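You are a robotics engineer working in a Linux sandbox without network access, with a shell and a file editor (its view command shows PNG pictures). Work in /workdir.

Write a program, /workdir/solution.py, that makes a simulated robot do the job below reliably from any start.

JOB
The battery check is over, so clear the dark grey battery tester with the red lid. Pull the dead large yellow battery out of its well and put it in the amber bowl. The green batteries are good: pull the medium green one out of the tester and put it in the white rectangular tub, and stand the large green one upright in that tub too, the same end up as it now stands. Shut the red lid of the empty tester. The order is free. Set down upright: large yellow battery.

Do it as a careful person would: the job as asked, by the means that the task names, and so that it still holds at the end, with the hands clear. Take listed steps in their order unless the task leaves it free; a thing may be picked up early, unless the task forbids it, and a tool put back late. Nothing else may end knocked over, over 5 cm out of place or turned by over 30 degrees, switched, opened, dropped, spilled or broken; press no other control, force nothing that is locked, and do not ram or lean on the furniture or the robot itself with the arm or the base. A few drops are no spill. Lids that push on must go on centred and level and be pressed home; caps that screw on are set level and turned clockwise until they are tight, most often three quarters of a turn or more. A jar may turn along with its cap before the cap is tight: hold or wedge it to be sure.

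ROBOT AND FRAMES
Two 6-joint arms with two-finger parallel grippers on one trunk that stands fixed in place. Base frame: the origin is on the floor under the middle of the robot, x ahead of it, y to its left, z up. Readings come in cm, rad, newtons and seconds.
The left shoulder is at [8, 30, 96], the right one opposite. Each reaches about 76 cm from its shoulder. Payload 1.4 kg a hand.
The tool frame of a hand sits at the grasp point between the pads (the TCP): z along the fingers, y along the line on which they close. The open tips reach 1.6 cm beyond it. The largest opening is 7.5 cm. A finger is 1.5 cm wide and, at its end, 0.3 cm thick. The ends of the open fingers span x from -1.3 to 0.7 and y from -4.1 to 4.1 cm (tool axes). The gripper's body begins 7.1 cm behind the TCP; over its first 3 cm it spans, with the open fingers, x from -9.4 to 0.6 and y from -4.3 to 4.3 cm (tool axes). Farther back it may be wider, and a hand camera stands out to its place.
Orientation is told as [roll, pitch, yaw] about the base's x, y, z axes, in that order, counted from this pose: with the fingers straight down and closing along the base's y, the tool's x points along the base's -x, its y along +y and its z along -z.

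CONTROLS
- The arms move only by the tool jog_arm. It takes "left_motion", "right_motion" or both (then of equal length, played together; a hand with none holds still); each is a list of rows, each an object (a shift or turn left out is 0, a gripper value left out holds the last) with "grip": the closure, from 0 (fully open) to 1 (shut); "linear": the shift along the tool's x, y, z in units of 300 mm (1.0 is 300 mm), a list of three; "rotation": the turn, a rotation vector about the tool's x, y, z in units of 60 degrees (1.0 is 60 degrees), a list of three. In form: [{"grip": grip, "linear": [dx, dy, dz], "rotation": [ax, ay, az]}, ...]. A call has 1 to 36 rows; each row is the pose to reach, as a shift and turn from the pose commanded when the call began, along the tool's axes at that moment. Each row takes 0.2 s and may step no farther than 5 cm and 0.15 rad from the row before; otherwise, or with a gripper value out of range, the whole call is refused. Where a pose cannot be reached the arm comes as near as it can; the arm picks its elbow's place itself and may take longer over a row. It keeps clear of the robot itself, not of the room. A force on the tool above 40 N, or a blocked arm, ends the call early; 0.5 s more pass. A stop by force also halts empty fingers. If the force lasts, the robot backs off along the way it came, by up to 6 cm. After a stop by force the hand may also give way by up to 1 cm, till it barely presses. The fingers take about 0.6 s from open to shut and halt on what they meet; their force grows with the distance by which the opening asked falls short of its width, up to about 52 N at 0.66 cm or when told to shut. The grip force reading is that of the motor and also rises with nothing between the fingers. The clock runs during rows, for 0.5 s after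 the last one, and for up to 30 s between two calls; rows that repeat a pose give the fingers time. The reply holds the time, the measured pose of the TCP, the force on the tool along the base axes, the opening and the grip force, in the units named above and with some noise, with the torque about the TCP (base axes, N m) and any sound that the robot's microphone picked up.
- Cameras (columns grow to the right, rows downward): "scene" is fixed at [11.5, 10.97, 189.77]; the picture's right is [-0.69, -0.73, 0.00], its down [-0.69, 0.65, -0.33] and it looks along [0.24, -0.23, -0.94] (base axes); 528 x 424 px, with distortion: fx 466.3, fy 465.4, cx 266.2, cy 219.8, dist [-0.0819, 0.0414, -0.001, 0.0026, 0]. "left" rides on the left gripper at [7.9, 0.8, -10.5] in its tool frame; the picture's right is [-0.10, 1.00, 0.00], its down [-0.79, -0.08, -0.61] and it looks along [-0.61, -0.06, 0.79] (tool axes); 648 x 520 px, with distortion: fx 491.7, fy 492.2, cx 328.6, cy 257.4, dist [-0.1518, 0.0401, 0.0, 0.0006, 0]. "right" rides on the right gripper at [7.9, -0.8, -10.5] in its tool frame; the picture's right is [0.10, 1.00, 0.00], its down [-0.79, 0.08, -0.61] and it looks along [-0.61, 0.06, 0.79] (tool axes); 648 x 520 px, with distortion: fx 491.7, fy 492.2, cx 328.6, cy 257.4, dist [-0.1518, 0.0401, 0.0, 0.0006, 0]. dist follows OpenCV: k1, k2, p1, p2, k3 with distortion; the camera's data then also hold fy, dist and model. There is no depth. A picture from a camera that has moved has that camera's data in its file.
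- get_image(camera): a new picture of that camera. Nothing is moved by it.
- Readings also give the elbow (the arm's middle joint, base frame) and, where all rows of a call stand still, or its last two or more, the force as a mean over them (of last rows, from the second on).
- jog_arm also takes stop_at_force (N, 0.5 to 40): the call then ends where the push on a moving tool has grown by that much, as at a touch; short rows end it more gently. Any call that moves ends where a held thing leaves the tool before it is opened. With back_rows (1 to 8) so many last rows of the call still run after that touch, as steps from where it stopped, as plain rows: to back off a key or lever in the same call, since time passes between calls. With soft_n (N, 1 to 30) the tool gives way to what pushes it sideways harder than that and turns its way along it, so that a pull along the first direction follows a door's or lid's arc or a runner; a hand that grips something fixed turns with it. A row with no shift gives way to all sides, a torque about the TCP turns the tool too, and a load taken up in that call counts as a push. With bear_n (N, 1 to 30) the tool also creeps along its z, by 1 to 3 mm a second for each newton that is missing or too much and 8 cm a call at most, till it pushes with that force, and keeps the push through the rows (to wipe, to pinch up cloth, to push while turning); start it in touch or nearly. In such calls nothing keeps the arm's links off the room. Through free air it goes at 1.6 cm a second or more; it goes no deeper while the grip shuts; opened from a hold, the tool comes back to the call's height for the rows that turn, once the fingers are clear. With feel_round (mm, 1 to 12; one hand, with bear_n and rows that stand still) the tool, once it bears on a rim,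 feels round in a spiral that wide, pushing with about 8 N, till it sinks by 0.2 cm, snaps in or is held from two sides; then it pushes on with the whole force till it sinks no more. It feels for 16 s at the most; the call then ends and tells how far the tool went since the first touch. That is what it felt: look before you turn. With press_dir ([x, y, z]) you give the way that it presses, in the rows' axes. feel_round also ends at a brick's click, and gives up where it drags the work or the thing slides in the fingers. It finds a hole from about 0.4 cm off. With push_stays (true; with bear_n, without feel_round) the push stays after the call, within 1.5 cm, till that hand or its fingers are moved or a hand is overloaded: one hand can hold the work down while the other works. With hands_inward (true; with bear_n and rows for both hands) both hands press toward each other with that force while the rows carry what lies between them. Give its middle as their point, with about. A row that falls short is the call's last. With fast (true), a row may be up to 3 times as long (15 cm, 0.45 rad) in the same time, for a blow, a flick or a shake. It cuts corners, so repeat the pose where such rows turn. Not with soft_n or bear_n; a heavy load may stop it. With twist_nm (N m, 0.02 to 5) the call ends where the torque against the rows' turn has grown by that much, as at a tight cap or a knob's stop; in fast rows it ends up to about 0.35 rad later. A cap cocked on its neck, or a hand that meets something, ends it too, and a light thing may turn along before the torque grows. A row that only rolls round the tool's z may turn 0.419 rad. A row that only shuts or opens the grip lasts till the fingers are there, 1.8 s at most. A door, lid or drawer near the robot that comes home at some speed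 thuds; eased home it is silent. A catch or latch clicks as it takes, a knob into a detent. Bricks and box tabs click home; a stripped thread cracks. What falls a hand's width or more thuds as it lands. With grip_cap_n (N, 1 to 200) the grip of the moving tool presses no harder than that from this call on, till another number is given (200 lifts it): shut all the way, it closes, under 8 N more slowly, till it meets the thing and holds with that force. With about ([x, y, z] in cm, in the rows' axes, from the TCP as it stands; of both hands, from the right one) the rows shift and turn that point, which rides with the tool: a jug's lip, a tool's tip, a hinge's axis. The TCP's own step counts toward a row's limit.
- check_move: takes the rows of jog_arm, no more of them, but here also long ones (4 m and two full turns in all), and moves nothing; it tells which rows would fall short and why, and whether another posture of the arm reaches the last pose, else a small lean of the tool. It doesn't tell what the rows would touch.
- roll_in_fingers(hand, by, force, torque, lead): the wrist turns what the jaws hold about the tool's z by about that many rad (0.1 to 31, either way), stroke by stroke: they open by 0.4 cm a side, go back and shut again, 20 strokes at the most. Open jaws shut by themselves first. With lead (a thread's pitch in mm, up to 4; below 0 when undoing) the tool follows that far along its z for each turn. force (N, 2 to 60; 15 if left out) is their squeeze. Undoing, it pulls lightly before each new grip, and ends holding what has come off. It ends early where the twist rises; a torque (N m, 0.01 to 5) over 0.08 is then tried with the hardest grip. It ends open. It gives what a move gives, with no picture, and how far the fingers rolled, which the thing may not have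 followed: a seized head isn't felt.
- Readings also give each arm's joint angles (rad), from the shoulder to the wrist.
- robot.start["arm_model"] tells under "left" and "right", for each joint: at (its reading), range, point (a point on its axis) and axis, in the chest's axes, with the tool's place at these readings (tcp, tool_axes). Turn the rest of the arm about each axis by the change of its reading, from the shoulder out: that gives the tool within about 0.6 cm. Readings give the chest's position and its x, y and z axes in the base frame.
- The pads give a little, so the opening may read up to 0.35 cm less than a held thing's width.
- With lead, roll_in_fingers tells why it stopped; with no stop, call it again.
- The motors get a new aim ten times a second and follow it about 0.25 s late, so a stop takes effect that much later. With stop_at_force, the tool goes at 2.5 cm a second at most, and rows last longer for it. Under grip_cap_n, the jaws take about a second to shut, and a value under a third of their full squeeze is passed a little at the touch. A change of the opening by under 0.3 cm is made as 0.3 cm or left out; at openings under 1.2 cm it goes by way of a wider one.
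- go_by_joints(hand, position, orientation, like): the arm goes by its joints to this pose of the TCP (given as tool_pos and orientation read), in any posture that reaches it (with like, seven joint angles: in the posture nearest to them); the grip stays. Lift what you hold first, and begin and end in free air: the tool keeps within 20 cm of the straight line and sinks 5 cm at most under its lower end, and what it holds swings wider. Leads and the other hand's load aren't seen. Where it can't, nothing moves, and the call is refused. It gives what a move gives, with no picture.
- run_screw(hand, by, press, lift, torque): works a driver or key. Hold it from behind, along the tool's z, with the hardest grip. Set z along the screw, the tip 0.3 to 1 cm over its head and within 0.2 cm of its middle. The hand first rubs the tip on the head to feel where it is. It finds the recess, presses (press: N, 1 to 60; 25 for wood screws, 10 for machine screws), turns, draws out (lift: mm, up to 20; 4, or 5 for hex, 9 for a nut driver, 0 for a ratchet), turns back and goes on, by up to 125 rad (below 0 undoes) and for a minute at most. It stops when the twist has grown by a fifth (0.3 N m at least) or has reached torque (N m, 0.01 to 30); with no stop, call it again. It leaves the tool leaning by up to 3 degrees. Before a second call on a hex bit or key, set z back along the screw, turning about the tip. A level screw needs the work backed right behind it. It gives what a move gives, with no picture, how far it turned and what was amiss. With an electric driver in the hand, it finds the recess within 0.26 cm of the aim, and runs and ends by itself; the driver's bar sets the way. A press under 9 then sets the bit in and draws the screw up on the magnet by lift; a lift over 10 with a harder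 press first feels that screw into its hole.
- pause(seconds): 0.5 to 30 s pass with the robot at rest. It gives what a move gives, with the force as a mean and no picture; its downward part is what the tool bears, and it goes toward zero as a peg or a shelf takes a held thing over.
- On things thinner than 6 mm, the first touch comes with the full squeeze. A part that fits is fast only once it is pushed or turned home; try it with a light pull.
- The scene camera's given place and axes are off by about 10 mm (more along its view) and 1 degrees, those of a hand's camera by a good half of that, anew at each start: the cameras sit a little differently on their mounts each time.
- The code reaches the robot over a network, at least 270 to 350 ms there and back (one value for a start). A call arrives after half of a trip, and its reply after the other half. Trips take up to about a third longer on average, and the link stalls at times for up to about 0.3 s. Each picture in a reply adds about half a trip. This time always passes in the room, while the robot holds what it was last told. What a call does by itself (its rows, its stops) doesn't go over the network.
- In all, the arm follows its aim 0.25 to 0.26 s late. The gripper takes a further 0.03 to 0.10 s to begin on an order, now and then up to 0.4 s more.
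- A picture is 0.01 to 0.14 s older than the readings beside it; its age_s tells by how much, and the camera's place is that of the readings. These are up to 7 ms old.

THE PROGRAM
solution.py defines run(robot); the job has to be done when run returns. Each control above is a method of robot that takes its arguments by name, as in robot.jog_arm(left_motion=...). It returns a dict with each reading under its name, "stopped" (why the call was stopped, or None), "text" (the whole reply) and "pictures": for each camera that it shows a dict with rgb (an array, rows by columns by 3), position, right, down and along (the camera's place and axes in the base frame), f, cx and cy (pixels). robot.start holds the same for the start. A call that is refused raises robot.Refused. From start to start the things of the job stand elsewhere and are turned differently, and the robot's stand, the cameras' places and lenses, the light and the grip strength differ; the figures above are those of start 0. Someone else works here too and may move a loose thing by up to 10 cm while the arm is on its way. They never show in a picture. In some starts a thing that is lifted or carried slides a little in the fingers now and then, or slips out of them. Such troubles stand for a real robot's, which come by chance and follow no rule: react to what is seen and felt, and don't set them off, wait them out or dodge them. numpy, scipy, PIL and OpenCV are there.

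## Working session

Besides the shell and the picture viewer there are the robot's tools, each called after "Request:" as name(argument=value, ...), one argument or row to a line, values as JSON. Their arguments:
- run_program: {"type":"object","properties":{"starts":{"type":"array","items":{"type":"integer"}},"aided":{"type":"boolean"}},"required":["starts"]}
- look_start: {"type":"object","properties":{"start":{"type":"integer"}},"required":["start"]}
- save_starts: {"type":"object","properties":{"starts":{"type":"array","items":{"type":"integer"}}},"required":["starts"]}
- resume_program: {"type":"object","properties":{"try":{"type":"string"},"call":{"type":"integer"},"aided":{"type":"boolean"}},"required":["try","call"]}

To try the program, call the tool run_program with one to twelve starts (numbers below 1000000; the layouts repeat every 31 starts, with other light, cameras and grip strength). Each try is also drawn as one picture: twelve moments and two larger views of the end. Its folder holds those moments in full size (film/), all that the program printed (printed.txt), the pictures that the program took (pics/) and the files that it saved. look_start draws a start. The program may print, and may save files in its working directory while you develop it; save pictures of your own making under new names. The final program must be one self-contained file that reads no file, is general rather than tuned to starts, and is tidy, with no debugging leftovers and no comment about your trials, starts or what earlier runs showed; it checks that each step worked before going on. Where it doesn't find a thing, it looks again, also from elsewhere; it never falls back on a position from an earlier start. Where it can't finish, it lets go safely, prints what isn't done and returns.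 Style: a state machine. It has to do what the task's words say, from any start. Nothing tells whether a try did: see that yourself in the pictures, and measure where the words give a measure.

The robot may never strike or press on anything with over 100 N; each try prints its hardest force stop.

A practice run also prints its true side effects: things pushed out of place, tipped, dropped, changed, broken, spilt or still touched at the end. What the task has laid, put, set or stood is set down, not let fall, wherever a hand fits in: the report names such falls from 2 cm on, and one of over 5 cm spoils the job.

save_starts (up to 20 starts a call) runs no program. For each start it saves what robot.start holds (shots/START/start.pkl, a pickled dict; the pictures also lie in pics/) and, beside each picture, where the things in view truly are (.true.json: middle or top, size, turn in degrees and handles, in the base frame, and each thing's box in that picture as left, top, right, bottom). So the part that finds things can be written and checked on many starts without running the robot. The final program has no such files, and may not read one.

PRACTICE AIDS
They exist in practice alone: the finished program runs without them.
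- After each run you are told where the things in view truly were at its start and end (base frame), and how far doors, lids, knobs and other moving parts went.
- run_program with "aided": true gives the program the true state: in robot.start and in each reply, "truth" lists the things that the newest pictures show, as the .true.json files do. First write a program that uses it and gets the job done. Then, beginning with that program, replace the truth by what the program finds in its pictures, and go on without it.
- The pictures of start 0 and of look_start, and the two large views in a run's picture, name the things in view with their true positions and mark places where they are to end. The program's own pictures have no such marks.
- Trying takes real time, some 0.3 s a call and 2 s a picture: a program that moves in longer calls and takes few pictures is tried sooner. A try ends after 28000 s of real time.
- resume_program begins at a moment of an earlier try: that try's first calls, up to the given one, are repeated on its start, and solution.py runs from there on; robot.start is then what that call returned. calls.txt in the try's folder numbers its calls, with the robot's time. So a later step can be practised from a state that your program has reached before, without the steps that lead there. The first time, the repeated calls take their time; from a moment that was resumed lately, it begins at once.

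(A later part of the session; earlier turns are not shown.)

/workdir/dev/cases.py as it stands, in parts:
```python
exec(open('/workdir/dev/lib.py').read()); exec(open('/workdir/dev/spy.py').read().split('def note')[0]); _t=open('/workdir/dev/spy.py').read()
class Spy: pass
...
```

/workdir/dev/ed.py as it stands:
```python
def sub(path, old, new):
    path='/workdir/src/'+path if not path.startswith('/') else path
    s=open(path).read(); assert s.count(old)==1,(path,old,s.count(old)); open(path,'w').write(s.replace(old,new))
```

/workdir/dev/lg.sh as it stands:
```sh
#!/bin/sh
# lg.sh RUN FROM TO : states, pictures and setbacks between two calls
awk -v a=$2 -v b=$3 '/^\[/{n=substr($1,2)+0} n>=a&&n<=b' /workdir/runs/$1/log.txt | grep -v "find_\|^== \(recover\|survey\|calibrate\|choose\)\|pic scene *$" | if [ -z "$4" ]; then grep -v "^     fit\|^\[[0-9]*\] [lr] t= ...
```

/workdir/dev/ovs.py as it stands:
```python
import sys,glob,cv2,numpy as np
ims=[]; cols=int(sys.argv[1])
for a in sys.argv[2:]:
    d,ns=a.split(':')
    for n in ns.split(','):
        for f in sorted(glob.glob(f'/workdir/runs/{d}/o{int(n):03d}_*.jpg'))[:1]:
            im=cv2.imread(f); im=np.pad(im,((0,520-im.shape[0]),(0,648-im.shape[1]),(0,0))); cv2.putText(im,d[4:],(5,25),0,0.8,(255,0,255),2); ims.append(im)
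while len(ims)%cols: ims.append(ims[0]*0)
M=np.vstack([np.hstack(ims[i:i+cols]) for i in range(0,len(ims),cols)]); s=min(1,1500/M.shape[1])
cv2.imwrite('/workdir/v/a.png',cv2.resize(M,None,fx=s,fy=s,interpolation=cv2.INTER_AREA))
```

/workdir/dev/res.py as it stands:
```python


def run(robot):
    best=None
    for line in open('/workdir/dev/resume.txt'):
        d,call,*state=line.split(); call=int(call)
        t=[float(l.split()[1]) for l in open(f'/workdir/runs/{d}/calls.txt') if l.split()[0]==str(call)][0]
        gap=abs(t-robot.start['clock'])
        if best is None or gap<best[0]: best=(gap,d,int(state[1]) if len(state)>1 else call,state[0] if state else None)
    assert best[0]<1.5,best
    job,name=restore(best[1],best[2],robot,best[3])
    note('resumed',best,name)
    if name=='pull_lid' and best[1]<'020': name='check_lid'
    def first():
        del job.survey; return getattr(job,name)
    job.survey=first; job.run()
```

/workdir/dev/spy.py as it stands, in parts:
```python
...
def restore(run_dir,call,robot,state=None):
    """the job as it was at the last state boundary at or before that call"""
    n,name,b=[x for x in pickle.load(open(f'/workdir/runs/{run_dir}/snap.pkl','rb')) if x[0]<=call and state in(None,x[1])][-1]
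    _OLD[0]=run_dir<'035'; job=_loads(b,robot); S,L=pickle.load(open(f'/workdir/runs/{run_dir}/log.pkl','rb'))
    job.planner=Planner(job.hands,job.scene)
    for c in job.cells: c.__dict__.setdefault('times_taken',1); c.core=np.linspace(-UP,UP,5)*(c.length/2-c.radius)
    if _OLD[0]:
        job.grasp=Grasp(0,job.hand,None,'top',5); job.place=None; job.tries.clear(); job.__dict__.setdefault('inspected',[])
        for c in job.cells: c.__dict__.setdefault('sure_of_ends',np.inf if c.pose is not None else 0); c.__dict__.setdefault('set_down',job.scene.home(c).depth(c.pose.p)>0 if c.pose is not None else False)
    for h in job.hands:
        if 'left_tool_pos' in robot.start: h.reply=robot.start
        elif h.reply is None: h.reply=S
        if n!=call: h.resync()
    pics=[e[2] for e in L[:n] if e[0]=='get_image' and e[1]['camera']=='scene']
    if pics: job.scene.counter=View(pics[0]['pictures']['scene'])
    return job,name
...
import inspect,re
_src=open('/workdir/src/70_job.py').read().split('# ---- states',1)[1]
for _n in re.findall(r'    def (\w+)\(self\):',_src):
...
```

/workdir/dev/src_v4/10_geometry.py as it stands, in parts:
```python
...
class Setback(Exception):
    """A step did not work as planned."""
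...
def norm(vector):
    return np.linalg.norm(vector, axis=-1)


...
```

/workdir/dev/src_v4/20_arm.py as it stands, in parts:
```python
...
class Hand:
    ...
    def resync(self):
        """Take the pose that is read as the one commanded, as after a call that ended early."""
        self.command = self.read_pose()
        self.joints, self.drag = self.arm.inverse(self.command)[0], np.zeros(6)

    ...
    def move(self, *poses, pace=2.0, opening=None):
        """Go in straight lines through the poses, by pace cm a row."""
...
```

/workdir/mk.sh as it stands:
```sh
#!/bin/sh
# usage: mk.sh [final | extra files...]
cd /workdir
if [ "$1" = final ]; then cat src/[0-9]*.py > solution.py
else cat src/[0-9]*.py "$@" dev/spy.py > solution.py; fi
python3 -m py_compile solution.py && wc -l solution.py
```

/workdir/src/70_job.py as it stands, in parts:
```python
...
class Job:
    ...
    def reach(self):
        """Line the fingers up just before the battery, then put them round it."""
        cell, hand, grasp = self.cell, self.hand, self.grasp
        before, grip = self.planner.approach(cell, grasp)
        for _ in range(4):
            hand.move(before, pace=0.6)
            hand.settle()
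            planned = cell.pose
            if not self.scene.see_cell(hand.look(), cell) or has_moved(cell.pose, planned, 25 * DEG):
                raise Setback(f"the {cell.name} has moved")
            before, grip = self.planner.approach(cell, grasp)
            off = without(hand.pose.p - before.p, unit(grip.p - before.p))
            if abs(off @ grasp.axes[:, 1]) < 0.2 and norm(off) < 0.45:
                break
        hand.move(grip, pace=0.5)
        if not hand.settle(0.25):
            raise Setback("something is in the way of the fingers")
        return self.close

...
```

Request:
resume_program(
  try="045_start2",
  call=160,
)

```text
start 2: the program ran to its end; ended at 741 s after 296 calls; force stops 0; side effects: none; picture: runs/047_start2/film.png
truly, at the start (base frame, cm): large battery middle [67.0, 18.4, 95.6], turned -90.0 degrees; amber bowl middle [57.0, 40.9, 93.6], turned -159.0 degrees; medium battery middle [67.0, 14.2, 96.2], turned -90.0 degrees; battery tub middle [58.0, -15.6, 93.4], turned -20.0 degrees; large battery middle [54.0, 14.0, 94.4], turned 87.0 degrees; battery tester lid middle [70.4, 15.0, 101.3], turned to 100.0 degrees (shut 0.0, open 100.0); battery tester middle [66.2, 15.0, 95.0], turned -90.0 degrees; headlamp middle [65.4, -54.4, 95.8], turned -96.0 degrees; led candle middle [75.6, -12.7, 99.3], turned 60.0 degrees; headlamp band middle [69.0, -60.7, 93.1], its own corners [[63.3, -58.0, 91.5], [64.1, -50.4, 91.5], [64.1, -50.4, 94.7], [63.3, -58.0, 94.7]], 18% lying open; led candle middle [74.1, 52.4, 99.4], turned 10.0 degrees; bunch of bananas middle [77.8, -37.6, 107.7], turned -90.0 degrees; led candle middle [74.4, -53.5, 100.6], turned 110.0 degrees; banana stand middle [80.2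, -35.8, 106.5], turned -90.0 degrees
truly, at the end (base frame, cm): large battery middle [57.9, 40.1, 95.0], turned -67.0 degrees; amber bowl middle [57.0, 40.9, 93.6], turned -159.0 degrees; medium battery middle [63.3, -17.0, 93.1], turned 56.0 degrees; battery tub middle [61.4, -16.2, 93.4], turned -15.0 degrees; large battery middle [56.0, -12.9, 94.8], turned 70.0 degrees; battery tester lid middle [66.6, 15.3, 99.2], turned to -0.0 degrees (shut 0.0, open 100.0); headlamp switch middle [61.7, -54.0, 98.2], slid to -0.0 (shut 0.0, open 0.2); headlamp head middle [61.0, -53.9, 95.0], turned to 0.0 degrees (shut 0.0, open 60.0); tail cap middle [60.5, -70.7, 107.2], turned -160.0 degrees; headlamp middle [65.4, -54.4, 95.8], turned -96.0 degrees
truly, parts that move: battery tester lid turns from 0 (shut) to 100 (open) degrees: 100 at the start, -0 to 100 on the way, -0 at the end; two-way radio weather key slides from 0 (shut) to 2 (open) mm: -0 at the start, -0 to -0 on the way, -0 at the end; two-way radio one key slides from 0 (shut) to 1 (open) mm: -0 at the start, -0 to -0 on the way, -0 at the end; two-way radio four key slides from 0 (shut) to 1 (open) mm: -0 at the start, -0 to -0 on the way, -0 at the end; two-way radio seven key slides from 0 (shut) to 1 (open) mm: -0 at the start, -0 to -0 on the way, -0 at the end; two-way radio two key slides from 0 (shut) to 1 (open) mm: -0 at the start, -0 to -0 on the way, -0 at the end; two-way radio five key slides from 0 (shut) to 1 (open) mm: -0 at the start, -0 to -0 on the way, -0 at the end; headlamp head turns from 0 (shut) to 60 (open) degrees: 0 at the start, 0 to 0 on the way, 0 at the end
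reach: something is in the way of the fingers
reach: something is in the way of the fingers
reach: something is in the way of the fingers
reach: something is in the way of the fingers
reach: something is in the way of the fingers
examine: the medium green battery is not where it was
examine: the right arm stopped: out of reach
The job is done.
```

```bash
cd /workdir && dev/lg.sh 047_start2 0 260 | grep -v "^\[[0-9]*\] [lr] t=.*gf=[0-9.]* *\(\['stops so far: [0-9]*'\]\)\? *$" | grep -v "end_evidence\|^\[[0-9]*\] pic" | cut -c1-190 | head -90; grep "find_tub" runs/047_start2/log.txt | uniq | head -20
```

```text
resumed (0.30000000000001137, '045_start2', 160, 'recover') recover
== search medium green 
     patches [([ 54.98, -16.29])]
     plan ('large green', ('right', 'top', 1.8))
== aim large green top o5.8 right t 58 tilt 58 yaw -21 slope 0 skew 0 at [ 52.2  -13.95  94.53] up [0. 0. 1.]
== reach large green 
!! SETBACK reach something is in the way of the fingers
     plan ('large green', ('right', 'top', 3.1))
== aim large green top o5.8 right t 40 tilt 40 yaw -21 slope 0 skew 0 at [ 51.5  -13.99  94.7 ] up [0. 0. 1.]
== reach large green 
!! SETBACK reach something is in the way of the fingers
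     plan ('large green', ('right', 'top', 5.1))
== aim large green top o5.8 right t 58 tilt 58 yaw -21 slope 0 skew 0 at [ 51.93 -14.26  94.7 ] up [0. 0. 1.]
== reach large green 
!! SETBACK reach something is in the way of the fingers
     plan ('large green', ('right', 'top', 5.9))
== aim large green top o5.8 right t 63 tilt 63 yaw -2 slope 0 skew 0 at [ 51.96 -14.98  94.72] up [0. 0. 1.]
== reach large green 
!! SETBACK reach something is in the way of the fingers
     plan ('large green', ('right', 'top', 6.9))
== aim large green top o5.8 right t 40 tilt 40 yaw -12 slope 0 skew 0 at [ 51.97 -15.15  94.77] up [0. 0. 1.]
== reach large green 
!! SETBACK reach something is in the way of the fingers
== examine medium green 
!! SETBACK examine the medium green is not where it was
== search medium green 
     patches [([ 58.12, -19.23])]
== examine medium green 
[205] r t=566 n=14 read=[ 43.3   -8.91 107.18] F=[-3.  -3.8 -3.6] w=7.46 gf=0.0  ['right hand out of reach, approached as far as the arm can: row 12 (row 12: joint 4 at its end (1 is at the 
!! SETBACK examine the right arm stopped: out of reach
== examine medium green 
     plan ('medium green', ('right', 'side', 9.6))
== aim medium green side o3.8 right t -59 tilt 36 yaw 47 slope -10 skew 11 at [ 58.6  -19.57  92.23] up [-0.3  -0.95 -0.02]
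== reach medium green 
== close medium green 
== lift medium green 
== carry medium green 
     route [([ 58.17, -18.77, 103.  ]), ([ 58.63, -18.86, 103.17]), ([ 59.09, -18.96, 102.71]), ([ 60.07, -18.76, 100.21])]
== lower medium green place [ 62.51 -18.12  91.8 ] axis [-0.83  0.56  0.  ] c2.1 True held [0.49 0.   1.33] [ 0.85 -0.   -0.52]
== release medium green 
== verify medium green 
== check_lid  
     find_tub 0.65 [ 57.5  -15.25] 160
     find_tub 0.65 [ 57.75 -16.  ] 160
     find_tub 0.65 [ 58. -16.] 160
     find_tub 0.65 [ 57.75 -16.  ] 160
     find_tub 0.66 [ 58.75 -16.75] 160
     find_tub 0.41 [ 60.25 -15.75] 168
     find_tub 0.55 [ 61.   -15.75] 164
     find_tub 0.46 [ 60.25 -15.75] 168
     find_tub 0.56 [ 61.  -15.5] 164
     find_tub 0.59 [ 61.  -15.5] 164
```

```bash
cd /workdir && dev/lg.sh 047_start2 8 62 all | cut -c1-150 | head -75; python3 dev/ovs.py 3 047_start2:$(grep -A12 "== aim large" runs/047_start2/log.txt | grep "pic right" | sed 's/^\[\([0-9]*\)\].*/\1/' | head -6 | paste -sd,)
```

```text
[8] pic right 
     fit [ 52.2  -13.95  94.53] up=[ 0.01 -0.    1.  ] f=0.62 
     end_evidence 0.77
     fit [ 53.62 -17.15  94.06] up=[-0.01 -0.02 -1.  ] f=0.35 
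     fit [ 53.92 -17.31  93.94] up=[0.   0.01 1.  ] f=0.34 
     fit [ 52.98 -16.98  93.07] up=[ 0.93 -0.37  0.05] f=0.45 
     fit [ 52.97 -16.97  93.08] up=[ 0.93 -0.37  0.05] f=0.46 
     fit [ 54.47 -16.09  92.93] up=[0.26 0.97 0.03] f=0.92 
     fit [ 54.11 -17.07  92.97] up=[-0.26 -0.96 -0.03] f=0.76 
     fit [ 53.08 -15.51  93.92] up=[-0.29  0.89  0.35] f=0.80 
     fit [ 52.76 -16.53  93.97] up=[-0.36 -0.93  0.06] f=0.64 
     fit [ 51.67 -16.27  94.27] up=[ 0.65 -0.16  0.74] f=0.53 
     fit [ 52.66 -17.96  93.87] up=[-0.77 -0.4   0.5 ] f=0.38 
     end_evidence -0.35
     plan ('large green', ('right', 'top', 1.8))
== aim large green top o5.8 right t 58 tilt 58 yaw -21 slope 0 skew 0 at [ 52.2  -13.95  94.53] up [0. 0. 1.]
[9] r t=289 n=10 read=[ 40.05  -5.49 106.37] F=[ 2.3  0.8 -0.5] w=7.46 gf=0.0  
[10] r t=291 n=5 read=[ 42.77  -4.5  100.62] F=[-0.7  1.   1.9] w=7.46 gf=0.0  
[11] pic right 
     fit [ 51.71 -13.98  94.71] up=[ 0.02 -0.    1.  ] f=0.82 
     end_evidence 0.64
[12] r t=294 n=3 read=[47.   -7.07 99.07] F=[4.8 8.  1.3] w=5.86 gf=0.0  
== reach large green 
[13] r t=295 n=3 read=[47.98 -7.64 98.27] F=[-1.5 -0.3  0.8] w=5.86 gf=0.0  
[14] r t=296 n=1 read=[48.05 -9.91 97.11] F=[5.5 5.9 0.9] w=5.86 gf=0.0  
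[15] r t=297 n=1 read=[48.06 -9.9  97.11] F=[ 3.4  3.6 -0.2] w=5.86 gf=0.2  
[16] r t=298 n=1 read=[48.05 -9.91 97.11] F=[2.7 4.1 0.6] w=5.86 gf=0.1  
[17] r t=299 n=1 read=[48.05 -9.91 97.11] F=[3.3 4.1 0.7] w=5.86 gf=0.0  
[18] pic right 
     fit [ 51.57 -14.02  94.71] up=[0.01 0.01 1.  ] f=0.66 
     end_evidence 0.48
[19] r t=301 n=1 read=[47.92 -7.71 98.01] F=[-2.6 -5.5 -0.6] w=5.86 gf=0.1  
[20] r t=302 n=1 read=[47.85 -9.8  97.21] F=[4.2 6.3 1.2] w=5.86 gf=0.1  
[21] r t=303 n=1 read=[47.86 -9.82 97.18] F=[-0.4  0.4 -0.5] w=5.86 gf=0.1  
[22] r t=304 n=1 read=[47.85 -9.82 97.19] F=[2.6 4.3 0.8] w=5.86 gf=0.0  
[23] r t=305 n=1 read=[47.85 -9.83 97.19] F=[1.7 4.2 0.8] w=5.86 gf=0.0  
[24] pic right 
     fit [ 51.53 -13.99  94.71] up=[0.01 0.01 1.  ] f=0.73 
     end_evidence 0.48
[25] r t=306 n=1 read=[47.97 -7.66 97.89] F=[-4.4 -6.1 -1.6] w=5.86 gf=0.1  
[26] r t=308 n=1 read=[47.95 -9.66 97.24] F=[4.5 8.4 1. ] w=5.86 gf=0.0  
[27] r t=308 n=1 read=[47.96 -9.66 97.23] F=[2.1 4.8 1. ] w=5.86 gf=0.1  
[28] r t=310 n=1 read=[47.96 -9.67 97.23] F=[2.8 4.3 1.9] w=5.86 gf=0.2  
[29] r t=311 n=1 read=[47.96 -9.67 97.23] F=[2.5 4.1 0.7] w=5.86 gf=0.1  
[30] pic right 
     fit [ 51.51 -13.97  94.72] up=[0.01 0.01 1.  ] f=0.71 
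     end_evidence 0.49
[31] r t=312 n=1 read=[47.84 -7.6  98.1 ] F=[ 0.1 -2.3  0.3] w=5.86 gf=0.1  
[32] r t=314 n=1 read=[47.78 -9.79 97.28] F=[5.2 7.5 1.2] w=5.86 gf=0.0  
[33] r t=314 n=1 read=[47.78 -9.79 97.27] F=[2.  4.2 0.7] w=5.86 gf=0.2  
[34] r t=316 n=1 read=[47.78 -9.8  97.27] F=[3.4 4.7 0.5] w=5.86 gf=0.1  
[35] r t=316 n=1 read=[47.78 -9.8  97.27] F=[2.2 4.4 0.6] w=5.86 gf=0.2  
[36] pic right 
     fit [ 51.5  -13.99  94.7 ] up=[0.02 0.01 1.  ] f=0.71 
     end_evidence 0.47
[37] r t=320 n=9 read=[51.16 -9.   96.51] F=[-2.2 -2.5  0.1] w=5.86 gf=0.0  
[38] r t=321 n=1 read=[ 51.36 -11.19  95.76] F=[ 2.2  3.4 -1. ] w=5.86 gf=0.0  
[39] r t=322 n=1 read=[ 51.37 -11.2   95.75] F=[ 3.1  2.1 -0.3] w=5.86 gf=0.1  
[40] r t=323 n=1 read=[ 51.37 -11.21  95.75] F=[2.8 3.5 0. ] w=5.86 gf=0.1  
[41] r t=324 n=1 read=[ 51.37 -11.21  95.75] F=[2.3 2.9 0.5] w=5.86 gf=0.0  
!! SETBACK reach something is in the way of the fingers
[42] r t=326 n=7 read=[ 49.75  -8.28 100.92] F=[ 0.1 -0.5 -2.8] w=5.86 gf=0.0  
[43] r t=328 n=5 read=[ 46.83  -9.01 106.15] F=[3.3 1.6 0.3] w=7.46 gf=0.1  
[44] r t=333 n=19 read=[ 22.8  -35.29 108.27] F=[2.4 3.1 3. ] w=7.46 gf=0.0  
     plan ('large green', ('right', 'top', 3.1))
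== aim large green top o5.8 right t 40 tilt 40 yaw -21 slope 0 skew 0 at [ 51.5  -13.99  94.7 ] up [0. 0. 1.]
[46] r t=341 n=21 read=[ 39.13  -6.79 106.29] F=[-3.4 -7.6 -4.8] w=7.46 gf=0.1  
[47] r t=342 n=5 read=[ 41.86  -5.63 100.6 ] F=[-0.9  0.6  2. ] w=7.46 gf=0.1  
[48] pic right 
     fit [ 52.02 -14.25  94.74] up=[ 0.02 -0.    1.  ] f=0.80 
     end_evidence 0.7
[49] r t=344 n=3 read=[47.24 -7.59 99.52] F=[-7.6 -4.5 -3.2] w=5.86 gf=0.0  
== reach large green 
[50] r t=346 n=3 read=[48.24 -7.88 98.6 ] F=[-3.2 -2.3  0.7] w=5.86 gf=0.1  
[51] r t=347 n=1 read=[48.37 -9.94 97.48] F=[5.6 5.6 1.6] w=5.86 gf=0.0  
```

View /workdir/v/a.png

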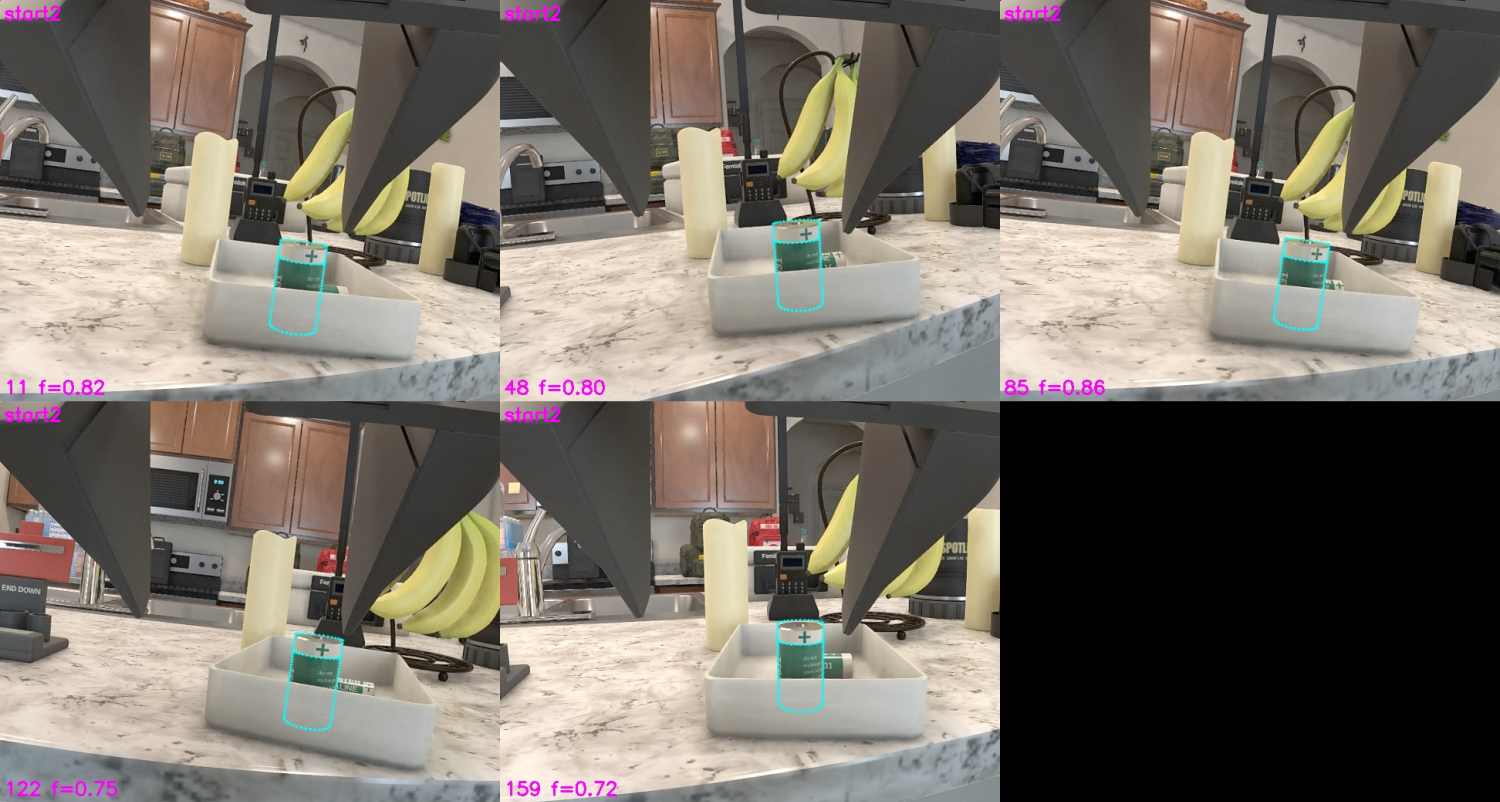

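```bash
cd /workdir && python3 - <<'E'
import sys; sys.path.insert(0,'/workdir/dev')
from ed import sub
sub('/workdir/dev/spy.py',"        if n!=call: h.resync()\n","        if n!=call or (robot.start.get('stopped') and h is job.hand): h.resync()\n")
E
./mk.sh dev/res.py
```

```text
2104 solution.py
```

Request:
resume_program(
  try="045_start2",
  call=160,
)

```text
start 2: the program ran to its end; ended at 525 s after 143 calls; force stops 0; side effects: none; picture: runs/048_start2/film.png
truly, at the start (base frame, cm): large battery middle [67.0, 18.4, 95.6], turned -90.0 degrees; amber bowl middle [57.0, 40.9, 93.6], turned -159.0 degrees; medium battery middle [67.0, 14.2, 96.2], turned -90.0 degrees; battery tub middle [58.0, -15.6, 93.4], turned -20.0 degrees; large battery middle [54.0, 14.0, 94.4], turned 87.0 degrees; battery tester lid middle [70.4, 15.0, 101.3], turned to 100.0 degrees (shut 0.0, open 100.0); battery tester middle [66.2, 15.0, 95.0], turned -90.0 degrees; headlamp middle [65.4, -54.4, 95.8], turned -96.0 degrees; led candle middle [75.6, -12.7, 99.3], turned 60.0 degrees; headlamp band middle [69.0, -60.7, 93.1], its own corners [[63.3, -58.0, 91.5], [64.1, -50.4, 91.5], [64.1, -50.4, 94.7], [63.3, -58.0, 94.7]], 18% lying open; led candle middle [74.1, 52.4, 99.4], turned 10.0 degrees; bunch of bananas middle [77.8, -37.6, 107.7], turned -90.0 degrees; led candle middle [74.4, -53.5, 100.6], turned 110.0 degrees; banana stand middle [80.2, -35.8, 106.5], turned -90.0 degrees
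truly, at the end (base frame, cm): large battery middle [57.9, 40.1, 95.0], turned -67.0 degrees; amber bowl middle [57.0, 40.9, 93.6], turned -159.0 degrees; medium battery middle [53.9, -12.0, 93.0], turned -86.0 degrees; battery tub middle [58.1, -15.6, 93.4], turned -20.0 degrees; large battery middle [61.6, -15.4, 94.8], turned 73.0 degrees; battery tester lid middle [66.7, 15.3, 99.2], turned to -0.0 degrees (shut 0.0, open 100.0); headlamp switch middle [61.7, -54.0, 98.2], slid to -0.0 (shut 0.0, open 0.2); headlamp head middle [61.0, -53.9, 95.0], turned to 0.0 degrees (shut 0.0, open 60.0); tail cap middle [60.5, -70.7, 107.2], turned -160.0 degrees; headlamp middle [65.4, -54.4, 95.8], turned -96.0 degrees; short flashlight switch middle [59.9, -68.9, 95.8], slid to -0.0 (shut 0.0, open 0.2)
truly, parts that move: battery tester lid turns from 0 (shut) to 100 (open) degrees: 100 at the start, -0 to 100 on the way, -0 at the end; two-way radio weather key slides from 0 (shut) to 2 (open) mm: -0 at the start, -0 to -0 on the way, -0 at the end; two-way radio one key slides from 0 (shut) to 1 (open) mm: -0 at the start, -0 to -0 on the way, -0 at the end; two-way radio four key slides from 0 (shut) to 1 (open) mm: -0 at the start, -0 to -0 on the way, -0 at the end; two-way radio seven key slides from 0 (shut) to 1 (open) mm: -0 at the start, -0 to -0 on the way, -0 at the end; two-way radio two key slides from 0 (shut) to 1 (open) mm: -0 at the start, -0 to -0 on the way, -0 at the end; two-way radio five key slides from 0 (shut) to 1 (open) mm: -0 at the start, -0 to -0 on the way, -0 at the end; headlamp head turns from 0 (shut) to 60 (open) degrees: 0 at the start, 0 to 0 on the way, 0 at the end
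lift: the large green battery is not in the fingers
recover: the right arm stopped: stopped in row 1 (right hand): the held thing left the tool; the commanded pose is now the measured one
The job is done.
```

```bash
cd /workdir && dev/lg.sh 048_start2 0 120 | grep -v "^\[[0-9]*\] [lr] t=.*gf=[0-9.]* *\(\['stops so far: [0-9]*'\]\)\? *$" | grep -v "end_evidence\|^\[[0-9]*\] pic" | cut -c1-190 | head -50; sed -n '/== close large/,/== survey/p' runs/048_start2/log.txt | head -16 | cut -c1-170
```

```text
resumed (0.30000000000001137, '045_start2', 160, 'recover') recover
== search medium green 
     patches [([ 55. , -16.3])]
     plan ('large green', ('right', 'top', 2.0))
== aim large green top o5.8 right t 55 tilt 55 yaw -21 slope 0 skew 0 at [ 52.28 -13.97  94.35] up [0. 0. 1.]
== reach large green 
== close large green 
== lift large green 
!! SETBACK lift the large green is not in the fingers
[21] r t=305 n=3 read=[ 53.15 -13.43  98.57] F=[ 2.3  0.9 -1.4] w=0.0 gf=44.1 stopped in row 1 (right hand): the held thing left the tool; 
!! SETBACK recover the right arm stopped: stopped in row 1 (right hand): the held thing left the tool; 
== search large green 
     patches [([ 51.63, -12.32])]
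     plan ('large green', ('right', 'top', 3.5))
== aim large green top o5.8 right t 40 tilt 40 yaw -11 slope 0 skew 0 at [ 51.67 -13.84  94.37] up [0. 0. 1.]
== reach large green 
== close large green 
== lift large green 
== carry large green 
     route [([ 50.93, -13.83, 102.17]), ([ 54.42, -15.62, 102.16]), ([ 57.92, -17.42, 102.15]), ([ 57.92, -17.42, 102.15])]
== lower large green place [ 61.26 -16.62  91.8 ] axis [-0. -0.  1.] c1.1 True held [ 0.7  -0.01  1.35] [-0.64  0.01 -0.77]
== release large green 
== verify large green 
== examine medium green 
     plan ('medium green', ('right', 'side', 2.7))
== aim medium green side o4.5 right t -72 tilt 22 yaw 42 slope -8 skew 10 at [ 54.3  -17.27  92.74] up [-0.29 -0.96 -0.02]
== reach medium green 
== close medium green 
== lift medium green 
== carry medium green 
     route [([ 53.79, -17.34, 100.03]), ([ 53.33, -15.73, 100.16]), ([ 52.88, -14.13, 100.11]), ([ 52.88, -14.13, 100.11])]
== lower medium green place [ 53.74 -13.88  91.8 ] axis [-0.98 -0.1  -0.17] c1.1 True held [-0.39  0.04  1.27] [ 0.94  0.01 -0.33]
== release medium green 
== verify medium green 
== check_lid  
     lid_angle 100
== pull_lid  
== press_lid  
== close large green battery 
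[18] r t=301 n=3 read=[ 53.07 -13.45  95.48] F=[-1.7  0.1  0.8] w=3.2 gf=57.5  
== lift large green battery 
[19] r t=303 n=7 read=[ 52.78 -13.49  97.44] F=[-4.5 -3.2 -5.2] w=3.2 gf=57.7  
[20] r t=304 n=1 read=[ 53.08 -13.41  98.52] F=[ 3.   0.4 -0.6] w=2.38 gf=0.2  
!! SETBACK lift the large green battery is not in the fingers
== recover large green battery 
[21] r t=305 n=3 read=[ 53.15 -13.43  98.57] F=[ 2.3  0.9 -1.4] w=0.0 gf=44.1 stopped in row 1 (right hand): the held thing left the tool; the commanded pose is now the m
!! SETBACK recover the right arm stopped: stopped in row 1 (right hand): the held thing left the tool; the commanded pose is now the measured one
== recover large green battery 
[22] r t=306 n=3 read=[ 53.31 -13.23  98.75] F=[ 2.   1.4 -0.1] w=0.0 gf=44.7  
[23] r t=308 n=3 read=[ 53.32 -13.26  98.78] F=[2.8 2.3 0.2] w=5.84 gf=0.1  
== survey large green battery 
== close large green battery 
[42] r t=345 n=3 read=[ 51.99 -13.15  95.56] F=[-5.3 -1.6  0. ] w=3.22 gf=57.7  
== lift large green battery 
```

```bash
cd /workdir && python3 - <<'E'
import sys; sys.path.insert(0,'/workdir/dev')
from ed import sub
sub('70_job.py','''                break
        hand.move(grip, pace=0.5)
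''','''                break
        if norm(off) > 1:
            raise Setback(f"the fingers could not be lined up with the {cell.name}")
        hand.move(grip, pace=0.5)
''')
E
./mk.sh
```

```text
2090 solution.py
```

Request:
run_program(
  starts=[31,32,37,38,39,40],
)

```text
start 31: the program ran to its end; ended at 262 s after 145 calls; force stops 0; side effects: none; picture: runs/049_start31/film.png
truly, at the start (base frame, cm): large battery middle [52.0, -6.6, 95.6], turned -90.0 degrees; amber bowl middle [51.6, 9.9, 93.6], turned -72.0 degrees; medium battery middle [52.0, -10.8, 96.2], turned -90.0 degrees; battery tub middle [44.2, -32.2, 93.4], turned -9.0 degrees; large battery middle [39.8, -19.0, 94.4], turned 147.0 degrees; battery tester lid middle [55.4, -10.0, 101.3], turned to 100.0 degrees (shut 0.0, open 100.0); led candle middle [59.1, 27.4, 99.4], turned 10.0 degrees; led candle middle [60.6, -37.7, 99.3], turned 60.0 degrees; banana stand middle [65.1, 45.7, 106.5], turned -90.0 degrees; headlamp head middle [46.0, -78.9, 95.0], turned to 0.0 degrees (shut 0.0, open 60.0); bunch of bananas middle [62.8, -62.6, 107.7], turned -90.0 degrees; headlamp middle [50.4, -79.4, 95.8], turned -96.0 degrees
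truly, at the end (base frame, cm): large battery middle [51.2, 8.1, 95.0], turned -57.0 degrees; amber bowl middle [51.6, 9.9, 93.6], turned -72.0 degrees; medium battery middle [41.6, -31.0, 94.3], turned -96.0 degrees; battery tub middle [44.2, -32.2, 93.4], turned -9.0 degrees; large battery middle [48.7, -31.9, 94.8], turned 154.0 degrees; battery tester lid middle [52.2, -10.3, 99.2], turned to -0.0 degrees (shut 0.0, open 100.0); led candle middle [60.6, -37.7, 99.3], turned 60.0 degrees; led candle middle [59.1, 27.4, 99.4], turned 10.0 degrees; bunch of bananas middle [62.8, -62.6, 107.7], turned -90.0 degrees; banana stand middle [65.1, 45.7, 106.5], turned -90.0 degrees; headlamp head middle [46.0, -78.9, 95.0], turned to 0.0 degrees (shut 0.0, open 60.0); banana stand middle [65.2, -60.8, 106.5], turned -90.0 degrees; battery tester middle [50.6, -10.3, 95.0], turned -88.0 degrees; headlamp middle [50.4, -79.4, 95.8], turned -96.0 degrees
truly, parts that move: battery tester lid turns from 0 (shut) to 100 (open) degrees: 100 at the start, -0 to 100 on the way, -0 at the end; headlamp head turns from 0 (shut) to 60 (open) degrees: 0 at the start, 0 to 0 on the way, 0 at the end; headlamp switch slides from 0 (shut) to 2 (open) mm: -0 at the start, -0 to -0 on the way, -0 at the end; two-way radio three key slides from 0 (shut) to 1 (open) mm: -0 at the start, -0 to -0 on the way, -0 at the end; two-way radio six key slides from 0 (shut) to 1 (open) mm: -0 at the start, -0 to -0 on the way, -0 at the end; two-way radio nine key slides from 0 (shut) to 1 (open) mm: -0 at the start, -0 to -0 on the way, -0 at the end; two-way radio talk key slides from 0 (shut) to 2 (open) mm: -0 at the start, -0 to -0 on the way, -0 at the end; two-way radio clear key slides from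 0 (shut) to 1 (open) mm: -0 at the start, -0 to -0 on the way, -0 at the end
The job is done.

start 32: the program ran to its end; ended at 342 s after 186 calls; force stops 0; side effects: none; picture: runs/049_start32/film.png
truly, at the start (base frame, cm): large battery middle [67.0, 18.4, 95.6], turned -90.0 degrees; amber bowl middle [66.9, 36.1, 93.6], turned -91.0 degrees; medium battery middle [67.0, 14.2, 96.2], turned -90.0 degrees; battery tub middle [58.6, -10.3, 93.4], turned 84.0 degrees; large battery middle [49.9, 5.0, 94.4], turned -103.0 degrees; battery tester lid middle [70.4, 15.0, 101.3], turned to 100.0 degrees (shut 0.0, open 100.0); battery tester middle [66.2, 15.0, 95.0], turned -90.0 degrees; led candle middle [75.6, -12.7, 99.3], turned 60.0 degrees; led candle middle [74.1, 52.4, 99.4], turned 10.0 degrees; bunch of bananas middle [77.8, -37.6, 107.7], turned -90.0 degrees; banana stand middle [80.2, -35.8, 106.5], turned -90.0 degrees
truly, at the end (base frame, cm): large battery middle [67.6, 34.6, 95.0], turned -74.0 degrees; amber bowl middle [66.9, 36.1, 93.6], turned -91.0 degrees; medium battery middle [56.0, -12.0, 94.3], turned -114.0 degrees; battery tub middle [58.6, -10.3, 93.4], turned 84.0 degrees; large battery middle [59.7, -4.3, 94.8], turned -84.0 degrees; battery tester lid middle [67.2, 15.2, 99.2], turned to -0.0 degrees (shut 0.0, open 100.0); headlamp switch middle [61.7, -54.0, 98.2], slid to -0.0 (shut 0.0, open 0.2); headlamp head middle [61.0, -53.9, 95.0], turned to 0.0 degrees (shut 0.0, open 60.0); tail cap middle [60.5, -70.7, 107.2], turned -160.0 degrees; short flashlight switch middle [59.9, -68.9, 95.8], slid to -0.0 (shut 0.0, open 0.2); headlamp middle [65.4, -54.4, 95.8], turned -96.0 degrees
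truly, parts that move: battery tester lid turns from 0 (shut) to 100 (open) degrees: 100 at the start, -0 to 100 on the way, -0 at the end; two-way radio talk key slides from 0 (shut) to 2 (open) mm: -0 at the start, -0 to -0 on the way, -0 at the end; tap lever turns from 0 (shut) to 35 (open) degrees: 0 at the start, 0 to 0 on the way, 0 at the end; soap pump head slides from 0 (shut) to 14 (open) mm: -0 at the start, -0 to -0 on the way, -0 at the end; two-way radio weather key slides from 0 (shut) to 2 (open) mm: -0 at the start, -0 to -0 on the way, -0 at the end; two-way radio one key slides from 0 (shut) to 1 (open) mm: -0 at the start, -0 to -0 on the way, -0 at the end; two-way radio four key slides from 0 (shut) to 1 (open) mm: -0 at the start, -0 to -0 on the way, -0 at the end; two-way radio two key slides from 0 (shut) to 1 (open) mm: -0 at the start, -0 to -0 on the way, -0 at the end
The job is done.

start 37: the program ran to its end; ended at 262 s after 147 calls; force stops 0; side effects: none; picture: runs/049_start37/film.png
truly, at the start (base frame, cm): large battery middle [67.0, 18.4, 95.6], turned -90.0 degrees; amber bowl middle [55.7, 35.9, 93.6], turned 161.0 degrees; medium battery middle [67.0, 14.2, 96.2], turned -90.0 degrees; battery tub middle [55.5, -17.0, 93.4], turned -39.0 degrees; large battery middle [48.6, 14.5, 94.4], turned 44.0 degrees; battery tester lid middle [70.4, 15.0, 101.3], turned to 100.0 degrees (shut 0.0, open 100.0); headlamp head middle [61.0, -53.9, 95.0], turned to 0.0 degrees (shut 0.0, open 60.0); headlamp middle [65.4, -54.4, 95.8], turned -96.0 degrees; battery tester middle [66.2, 15.0, 95.0], turned -90.0 degrees; led candle middle [75.6, -12.7, 99.3], turned 60.0 degrees; headlamp band middle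 [69.0, -60.7, 93.1], its own corners [[63.3, -58.0, 91.5], [64.1, -50.4, 91.5], [64.1, -50.4, 94.7], [63.3, -58.0, 94.7]], 18% lying open; bunch of bananas middle [77.8, -37.6, 107.7], turned -90.0 degrees; banana stand middle [80.2, -35.8, 106.5], turned -90.0 degrees; led candle middle [74.4, -53.5, 100.6], turned 110.0 degrees
truly, at the end (base frame, cm): large battery middle [57.5, 34.8, 95.0], turned -74.0 degrees; amber bowl middle [55.7, 35.9, 93.6], turned 161.0 degrees; medium battery middle [53.0, -11.6, 94.3], turned -142.0 degrees; battery tub middle [55.5, -17.0, 93.4], turned -39.0 degrees; large battery middle [59.2, -15.8, 94.8], turned 11.0 degrees; battery tester lid middle [67.4, 15.4, 99.2], turned to -0.0 degrees (shut 0.0, open 100.0); headlamp switch middle [61.7, -54.0, 98.2], slid to -0.0 (shut 0.0, open 0.2); headlamp head middle [61.0, -53.9, 95.0], turned to 0.0 degrees (shut 0.0, open 60.0); headlamp middle [65.4, -54.4, 95.8], turned -96.0 degrees; tail cap middle [60.5, -70.7, 107.2], turned -160.0 degrees; short flashlight switch middle [59.9, -68.9, 95.8], slid to -0.0 (shut 0.0, open 0.2)
truly, parts that move: battery tester lid turns from 0 (shut) to 100 (open) degrees: 100 at the start, -0 to 100 on the way, -0 at the end; headlamp head turns from 0 (shut) to 60 (open) degrees: 0 at the start, 0 to 0 on the way, 0 at the end; two-way radio talk key slides from 0 (shut) to 2 (open) mm: -0 at the start, -0 to -0 on the way, -0 at the end; two-way radio power knob turns from 0 (shut) to 240 (open) degrees: 0 at the start, 0 to 0 on the way, 0 at the end; two-way radio weather key slides from 0 (shut) to 2 (open) mm: -0 at the start, -0 to -0 on the way, -0 at the end; two-way radio one key slides from 0 (shut) to 1 (open) mm: -0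 at the start, -0 to -0 on the way, -0 at the end; two-way radio two key slides from 0 (shut) to 1 (open) mm: -0 at the start, -0 to -0 on the way, -0 at the end; two-way radio four key slides from 0 (shut) to 1 (open) mm: -0 at the start, -0 to -0 on the way, -0 at the end
The job is done.

start 38: the program ran to its end; ended at 410 s after 231 calls; force stops 0; side effects: spare tray was pushed out of place; picture: runs/049_start38/film.png
truly, at the start (base frame, cm): large battery middle [57.0, -1.6, 95.6], turned -90.0 degrees; amber bowl middle [46.0, 17.2, 93.6], turned 164.0 degrees; medium battery middle [57.0, -5.8, 96.2], turned -90.0 degrees; battery tub middle [48.2, -32.5, 93.4], turned 180.0 degrees; large battery middle [37.7, -15.0, 94.4], turned -17.0 degrees; battery tester lid middle [60.4, -5.0, 101.3], turned to 100.0 degrees (shut 0.0, open 100.0); led candle middle [64.1, 32.4, 99.4], turned 10.0 degrees; headlamp head middle [51.0, -73.9, 95.0], turned to 0.0 degrees (shut 0.0, open 60.0); tub lid middle [40.4, 70.3, 101.6], turned -88.0 degrees; petroleum jelly tub middle [40.4, 70.3, 96.1], turned -88.0 degrees; bunch of bananas middle [67.6, 51.3, 108.7], turned -90.0 degrees; led candle middle [65.6, -32.7, 99.3], turned 60.0 degrees; headlamp middle [55.4, -74.4, 95.8], turned -96.0 degrees; battery tester middle [56.2, -5.0, 95.0], turned -90.0 degrees
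truly, at the end (base frame, cm): large battery middle [45.6, 15.6, 95.0], turned -37.0 degrees; amber bowl middle [46.0, 17.2, 93.6], turned 164.0 degrees; medium battery middle [55.4, -40.4, 94.3], turned -116.0 degrees; battery tub middle [50.8, -40.3, 93.4], turned 170.0 degrees; large battery middle [48.4, -38.8, 94.8], turned -61.0 degrees; battery tester lid middle [57.6, -5.2, 99.2], turned to -0.0 degrees (shut 0.0, open 100.0); tub lid middle [40.4, 70.3, 101.6], turned -88.0 degrees; petroleum jelly tub middle [40.4, 70.3, 96.1], turned -88.0 degrees; led candle middle [64.1, 32.4, 99.4], turned 10.0 degrees; led candle middle [65.6, -32.7, 99.3], turned 60.0 degrees; bag of cotton balls middle [44.5, 80.6, 101.9]; bunch of bananas middle [67.6, 51.3, 108.7], turned -90.0 degrees; headlamp head middle [51.0, -73.9, 95.0], turned to 0.0 degrees (shut 0.0, open 60.0); bunch of bananas middle [67.8, -57.6, 107.7], turned -90.0 degrees
truly, parts that move: battery tester lid turns from 0 (shut) to 100 (open) degrees: 100 at the start, -0 to 100 on the way, -0 at the end; headlamp head turns from 0 (shut) to 60 (open) degrees: 0 at the start, 0 to 0 on the way, 0 at the end; two-way radio talk key slides from 0 (shut) to 2 (open) mm: -0 at the start, -0 to -0 on the way, -0 at the end; two-way radio weather key slides from 0 (shut) to 2 (open) mm: -0 at the start, -0 to -0 on the way, -0 at the end; two-way radio one key slides from 0 (shut) to 1 (open) mm: -0 at the start, -0 to -0 on the way, -0 at the end; two-way radio four key slides from 0 (shut) to 1 (open) mm: -0 at the start, -0 to -0 on the way, -0 at the end; two-way radio seven key slides from 0 (shut) to 1 (open) mm: -0 at the start, -0 to -0 on the way, -0 at the end; two-way radio two key slides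 from 0 (shut) to 1 (open) mm: -0 at the start, -0 to -0 on the way, -0 at the end
carry: the tub has been moved
lower: the large green battery met something above the floor
lower: the large green battery met something above the floor
lower: the large green battery met something above the floor
verify: the medium green battery did not stay as it was set down
inspect: the medium green battery is no longer in its place
The job is done.

start 39: the program ran to its end; ended at 292 s after 157 calls; force stops 0; side effects: none; picture: runs/049_start39/film.png
truly, at the start (base frame, cm): large battery middle [67.0, 18.4, 95.6], turned -90.0 degrees; amber bowl middle [67.7, 34.8, 93.6], turned 109.0 degrees; medium battery middle [67.0, 14.2, 96.2], turned -90.0 degrees; battery tub middle [59.5, -5.4, 93.4], turned 92.0 degrees; large battery middle [48.2, 14.8, 94.4], turned 111.0 degrees; battery tester lid middle [70.4, 15.0, 101.3], turned to 100.0 degrees (shut 0.0, open 100.0); battery tester middle [66.2, 15.0, 95.0], turned -90.0 degrees; headlamp head middle [61.0, -53.9, 95.0], turned to 0.0 degrees (shut 0.0, open 60.0); headlamp switch middle [61.7, -54.0, 98.2], slid to -0.0 (shut 0.0, open 0.2); headlamp middle [65.4, -54.4, 95.8], turned -96.0 degrees; led candle middle [75.6, -12.7, 99.3], turned 60.0 degrees; headlamp band middle [69.0, -60.7, 93.1], its own corners [[63.3, -58.0, 91.5], [64.1, -50.4, 91.5], [64.1, -50.4, 94.7], [63.3, -58.0, 94.7]], 18% lying open; led candle middle [74.1, 52.4, 99.4], turned 10.0 degrees; bunch of bananas middle [77.8, -37.6, 107.7], turned -90.0 degrees; banana stand middle [80.2, -35.8, 106.5], turned -90.0 degrees; led candle middle [74.4, -53.5, 100.6], turned 110.0 degrees
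truly, at the end (base frame, cm): large battery middle [66.8, 36.0, 95.0], turned -74.0 degrees; amber bowl middle [67.7, 34.8, 93.6], turned 109.0 degrees; medium battery middle [57.8, -7.7, 94.3], turned -93.0 degrees; battery tub middle [59.5, -5.4, 93.4], turned 92.0 degrees; large battery middle [60.4, -1.5, 94.8], turned 93.0 degrees; battery tester lid middle [67.5, 15.1, 99.2], turned to -0.0 degrees (shut 0.0, open 100.0); headlamp switch middle [61.7, -54.0, 98.2], slid to -0.0 (shut 0.0, open 0.2); headlamp head middle [61.0, -53.9, 95.0], turned to 0.0 degrees (shut 0.0, open 60.0)
truly, parts that move: battery tester lid turns from 0 (shut) to 100 (open) degrees: 100 at the start, -0 to 100 on the way, -0 at the end; headlamp head turns from 0 (shut) to 60 (open) degrees: 0 at the start, 0 to 0 on the way, 0 at the end; headlamp switch slides from 0 (shut) to 2 (open) mm: -0 at the start, -0 to -0 on the way, -0 at the end; two-way radio talk key slides from 0 (shut) to 2 (open) mm: -0 at the start, -0 to -0 on the way, -0 at the end; tap lever turns from 0 (shut) to 35 (open) degrees: 0 at the start, 0 to 0 on the way, 0 at the end; soap pump head slides from 0 (shut) to 14 (open) mm: -0 at the start, -0 to -0 on the way, -0 at the end; two-way radio weather key slides from 0 (shut) to 2 (open) mm: -0 at the start, -0 to -0 on the way, -0 at the end; two-way radio four key slides from 0 (shut) to 1 (open) mm: -0 at the start, -0 to -0 on the way, -0 at the end
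The job is done.

start 40: the program ran to its end; ended at 273 s after 145 calls; force stops 0; side effects: none; picture: runs/049_start40/film.png
truly, at the start (base frame, cm): large battery middle [57.0, 8.4, 95.6], turned -90.0 degrees; amber bowl middle [44.1, 32.8, 93.6], turned 179.0 degrees; medium battery middle [57.0, 4.2, 96.2], turned -90.0 degrees; battery tub middle [47.3, -16.2, 93.4], turned 117.0 degrees; large battery middle [41.4, 9.5, 94.4], turned -101.0 degrees; battery tester lid middle [60.4, 5.0, 101.3], turned to 100.0 degrees (shut 0.0, open 100.0); led candle middle [65.6, -22.7, 99.3], turned 60.0 degrees; petroleum jelly tub middle [40.4, 80.3, 96.1], turned -88.0 degrees; led candle middle [64.1, 42.4, 99.4], turned 10.0 degrees; battery tester middle [56.2, 5.0, 95.0], turned -90.0 degrees; banana stand middle [70.2, -45.8, 106.5], turned -90.0 degrees
truly, at the end (base frame, cm): large battery middle [45.1, 32.0, 95.0], turned -74.0 degrees; amber bowl middle [44.1, 32.8, 93.6], turned 179.0 degrees; medium battery middle [45.0, -13.9, 94.3], turned -131.0 degrees; battery tub middle [47.3, -16.2, 93.4], turned 117.0 degrees; large battery middle [49.2, -19.9, 94.8], turned -138.0 degrees; battery tester lid middle [57.5, 5.1, 99.2], turned to -0.0 degrees (shut 0.0, open 100.0); headlamp switch middle [51.7, -64.0, 98.2], slid to -0.0 (shut 0.0, open 0.2); headlamp head middle [51.0, -63.9, 95.0], turned to 0.0 degrees (shut 0.0, open 60.0); led candle middle [64.1, 42.4, 99.4], turned 10.0 degrees; petroleum jelly tub middle [40.4, 80.3, 96.1], turned -88.0 degrees; headlamp middle [55.4, -64.4, 95.8], turned -96.0 degrees; bunch of bananas middle [67.8, -47.6, 107.7], turned -90.0 degrees
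truly, parts that move: battery tester lid turns from 0 (shut) to 100 (open) degrees: 100 at the start, -0 to 100 on the way, -0 at the end; two-way radio weather key slides from 0 (shut) to 2 (open) mm: -0 at the start, -0 to -0 on the way, -0 at the end; two-way radio talk key slides from 0 (shut) to 2 (open) mm: -0 at the start, -0 to -0 on the way, -0 at the end; two-way radio one key slides from 0 (shut) to 1 (open) mm: -0 at the start, -0 to -0 on the way, -0 at the end; two-way radio four key slides from 0 (shut) to 1 (open) mm: -0 at the start, -0 to -0 on the way, -0 at the end; two-way radio seven key slides from 0 (shut) to 1 (open) mm: -0 at the start, -0 to -0 on the way, -0 at the end; two-way radio two key slides from 0 (shut) to 1 (open) mm: -0 at the start, -0 to -0 on the way, -0 at the end; two-way radio five key slides from 0 (shut) to 1 (open) mm: -0 at the start, -0 to -0 on the way, -0 at the end
The job is done.
```

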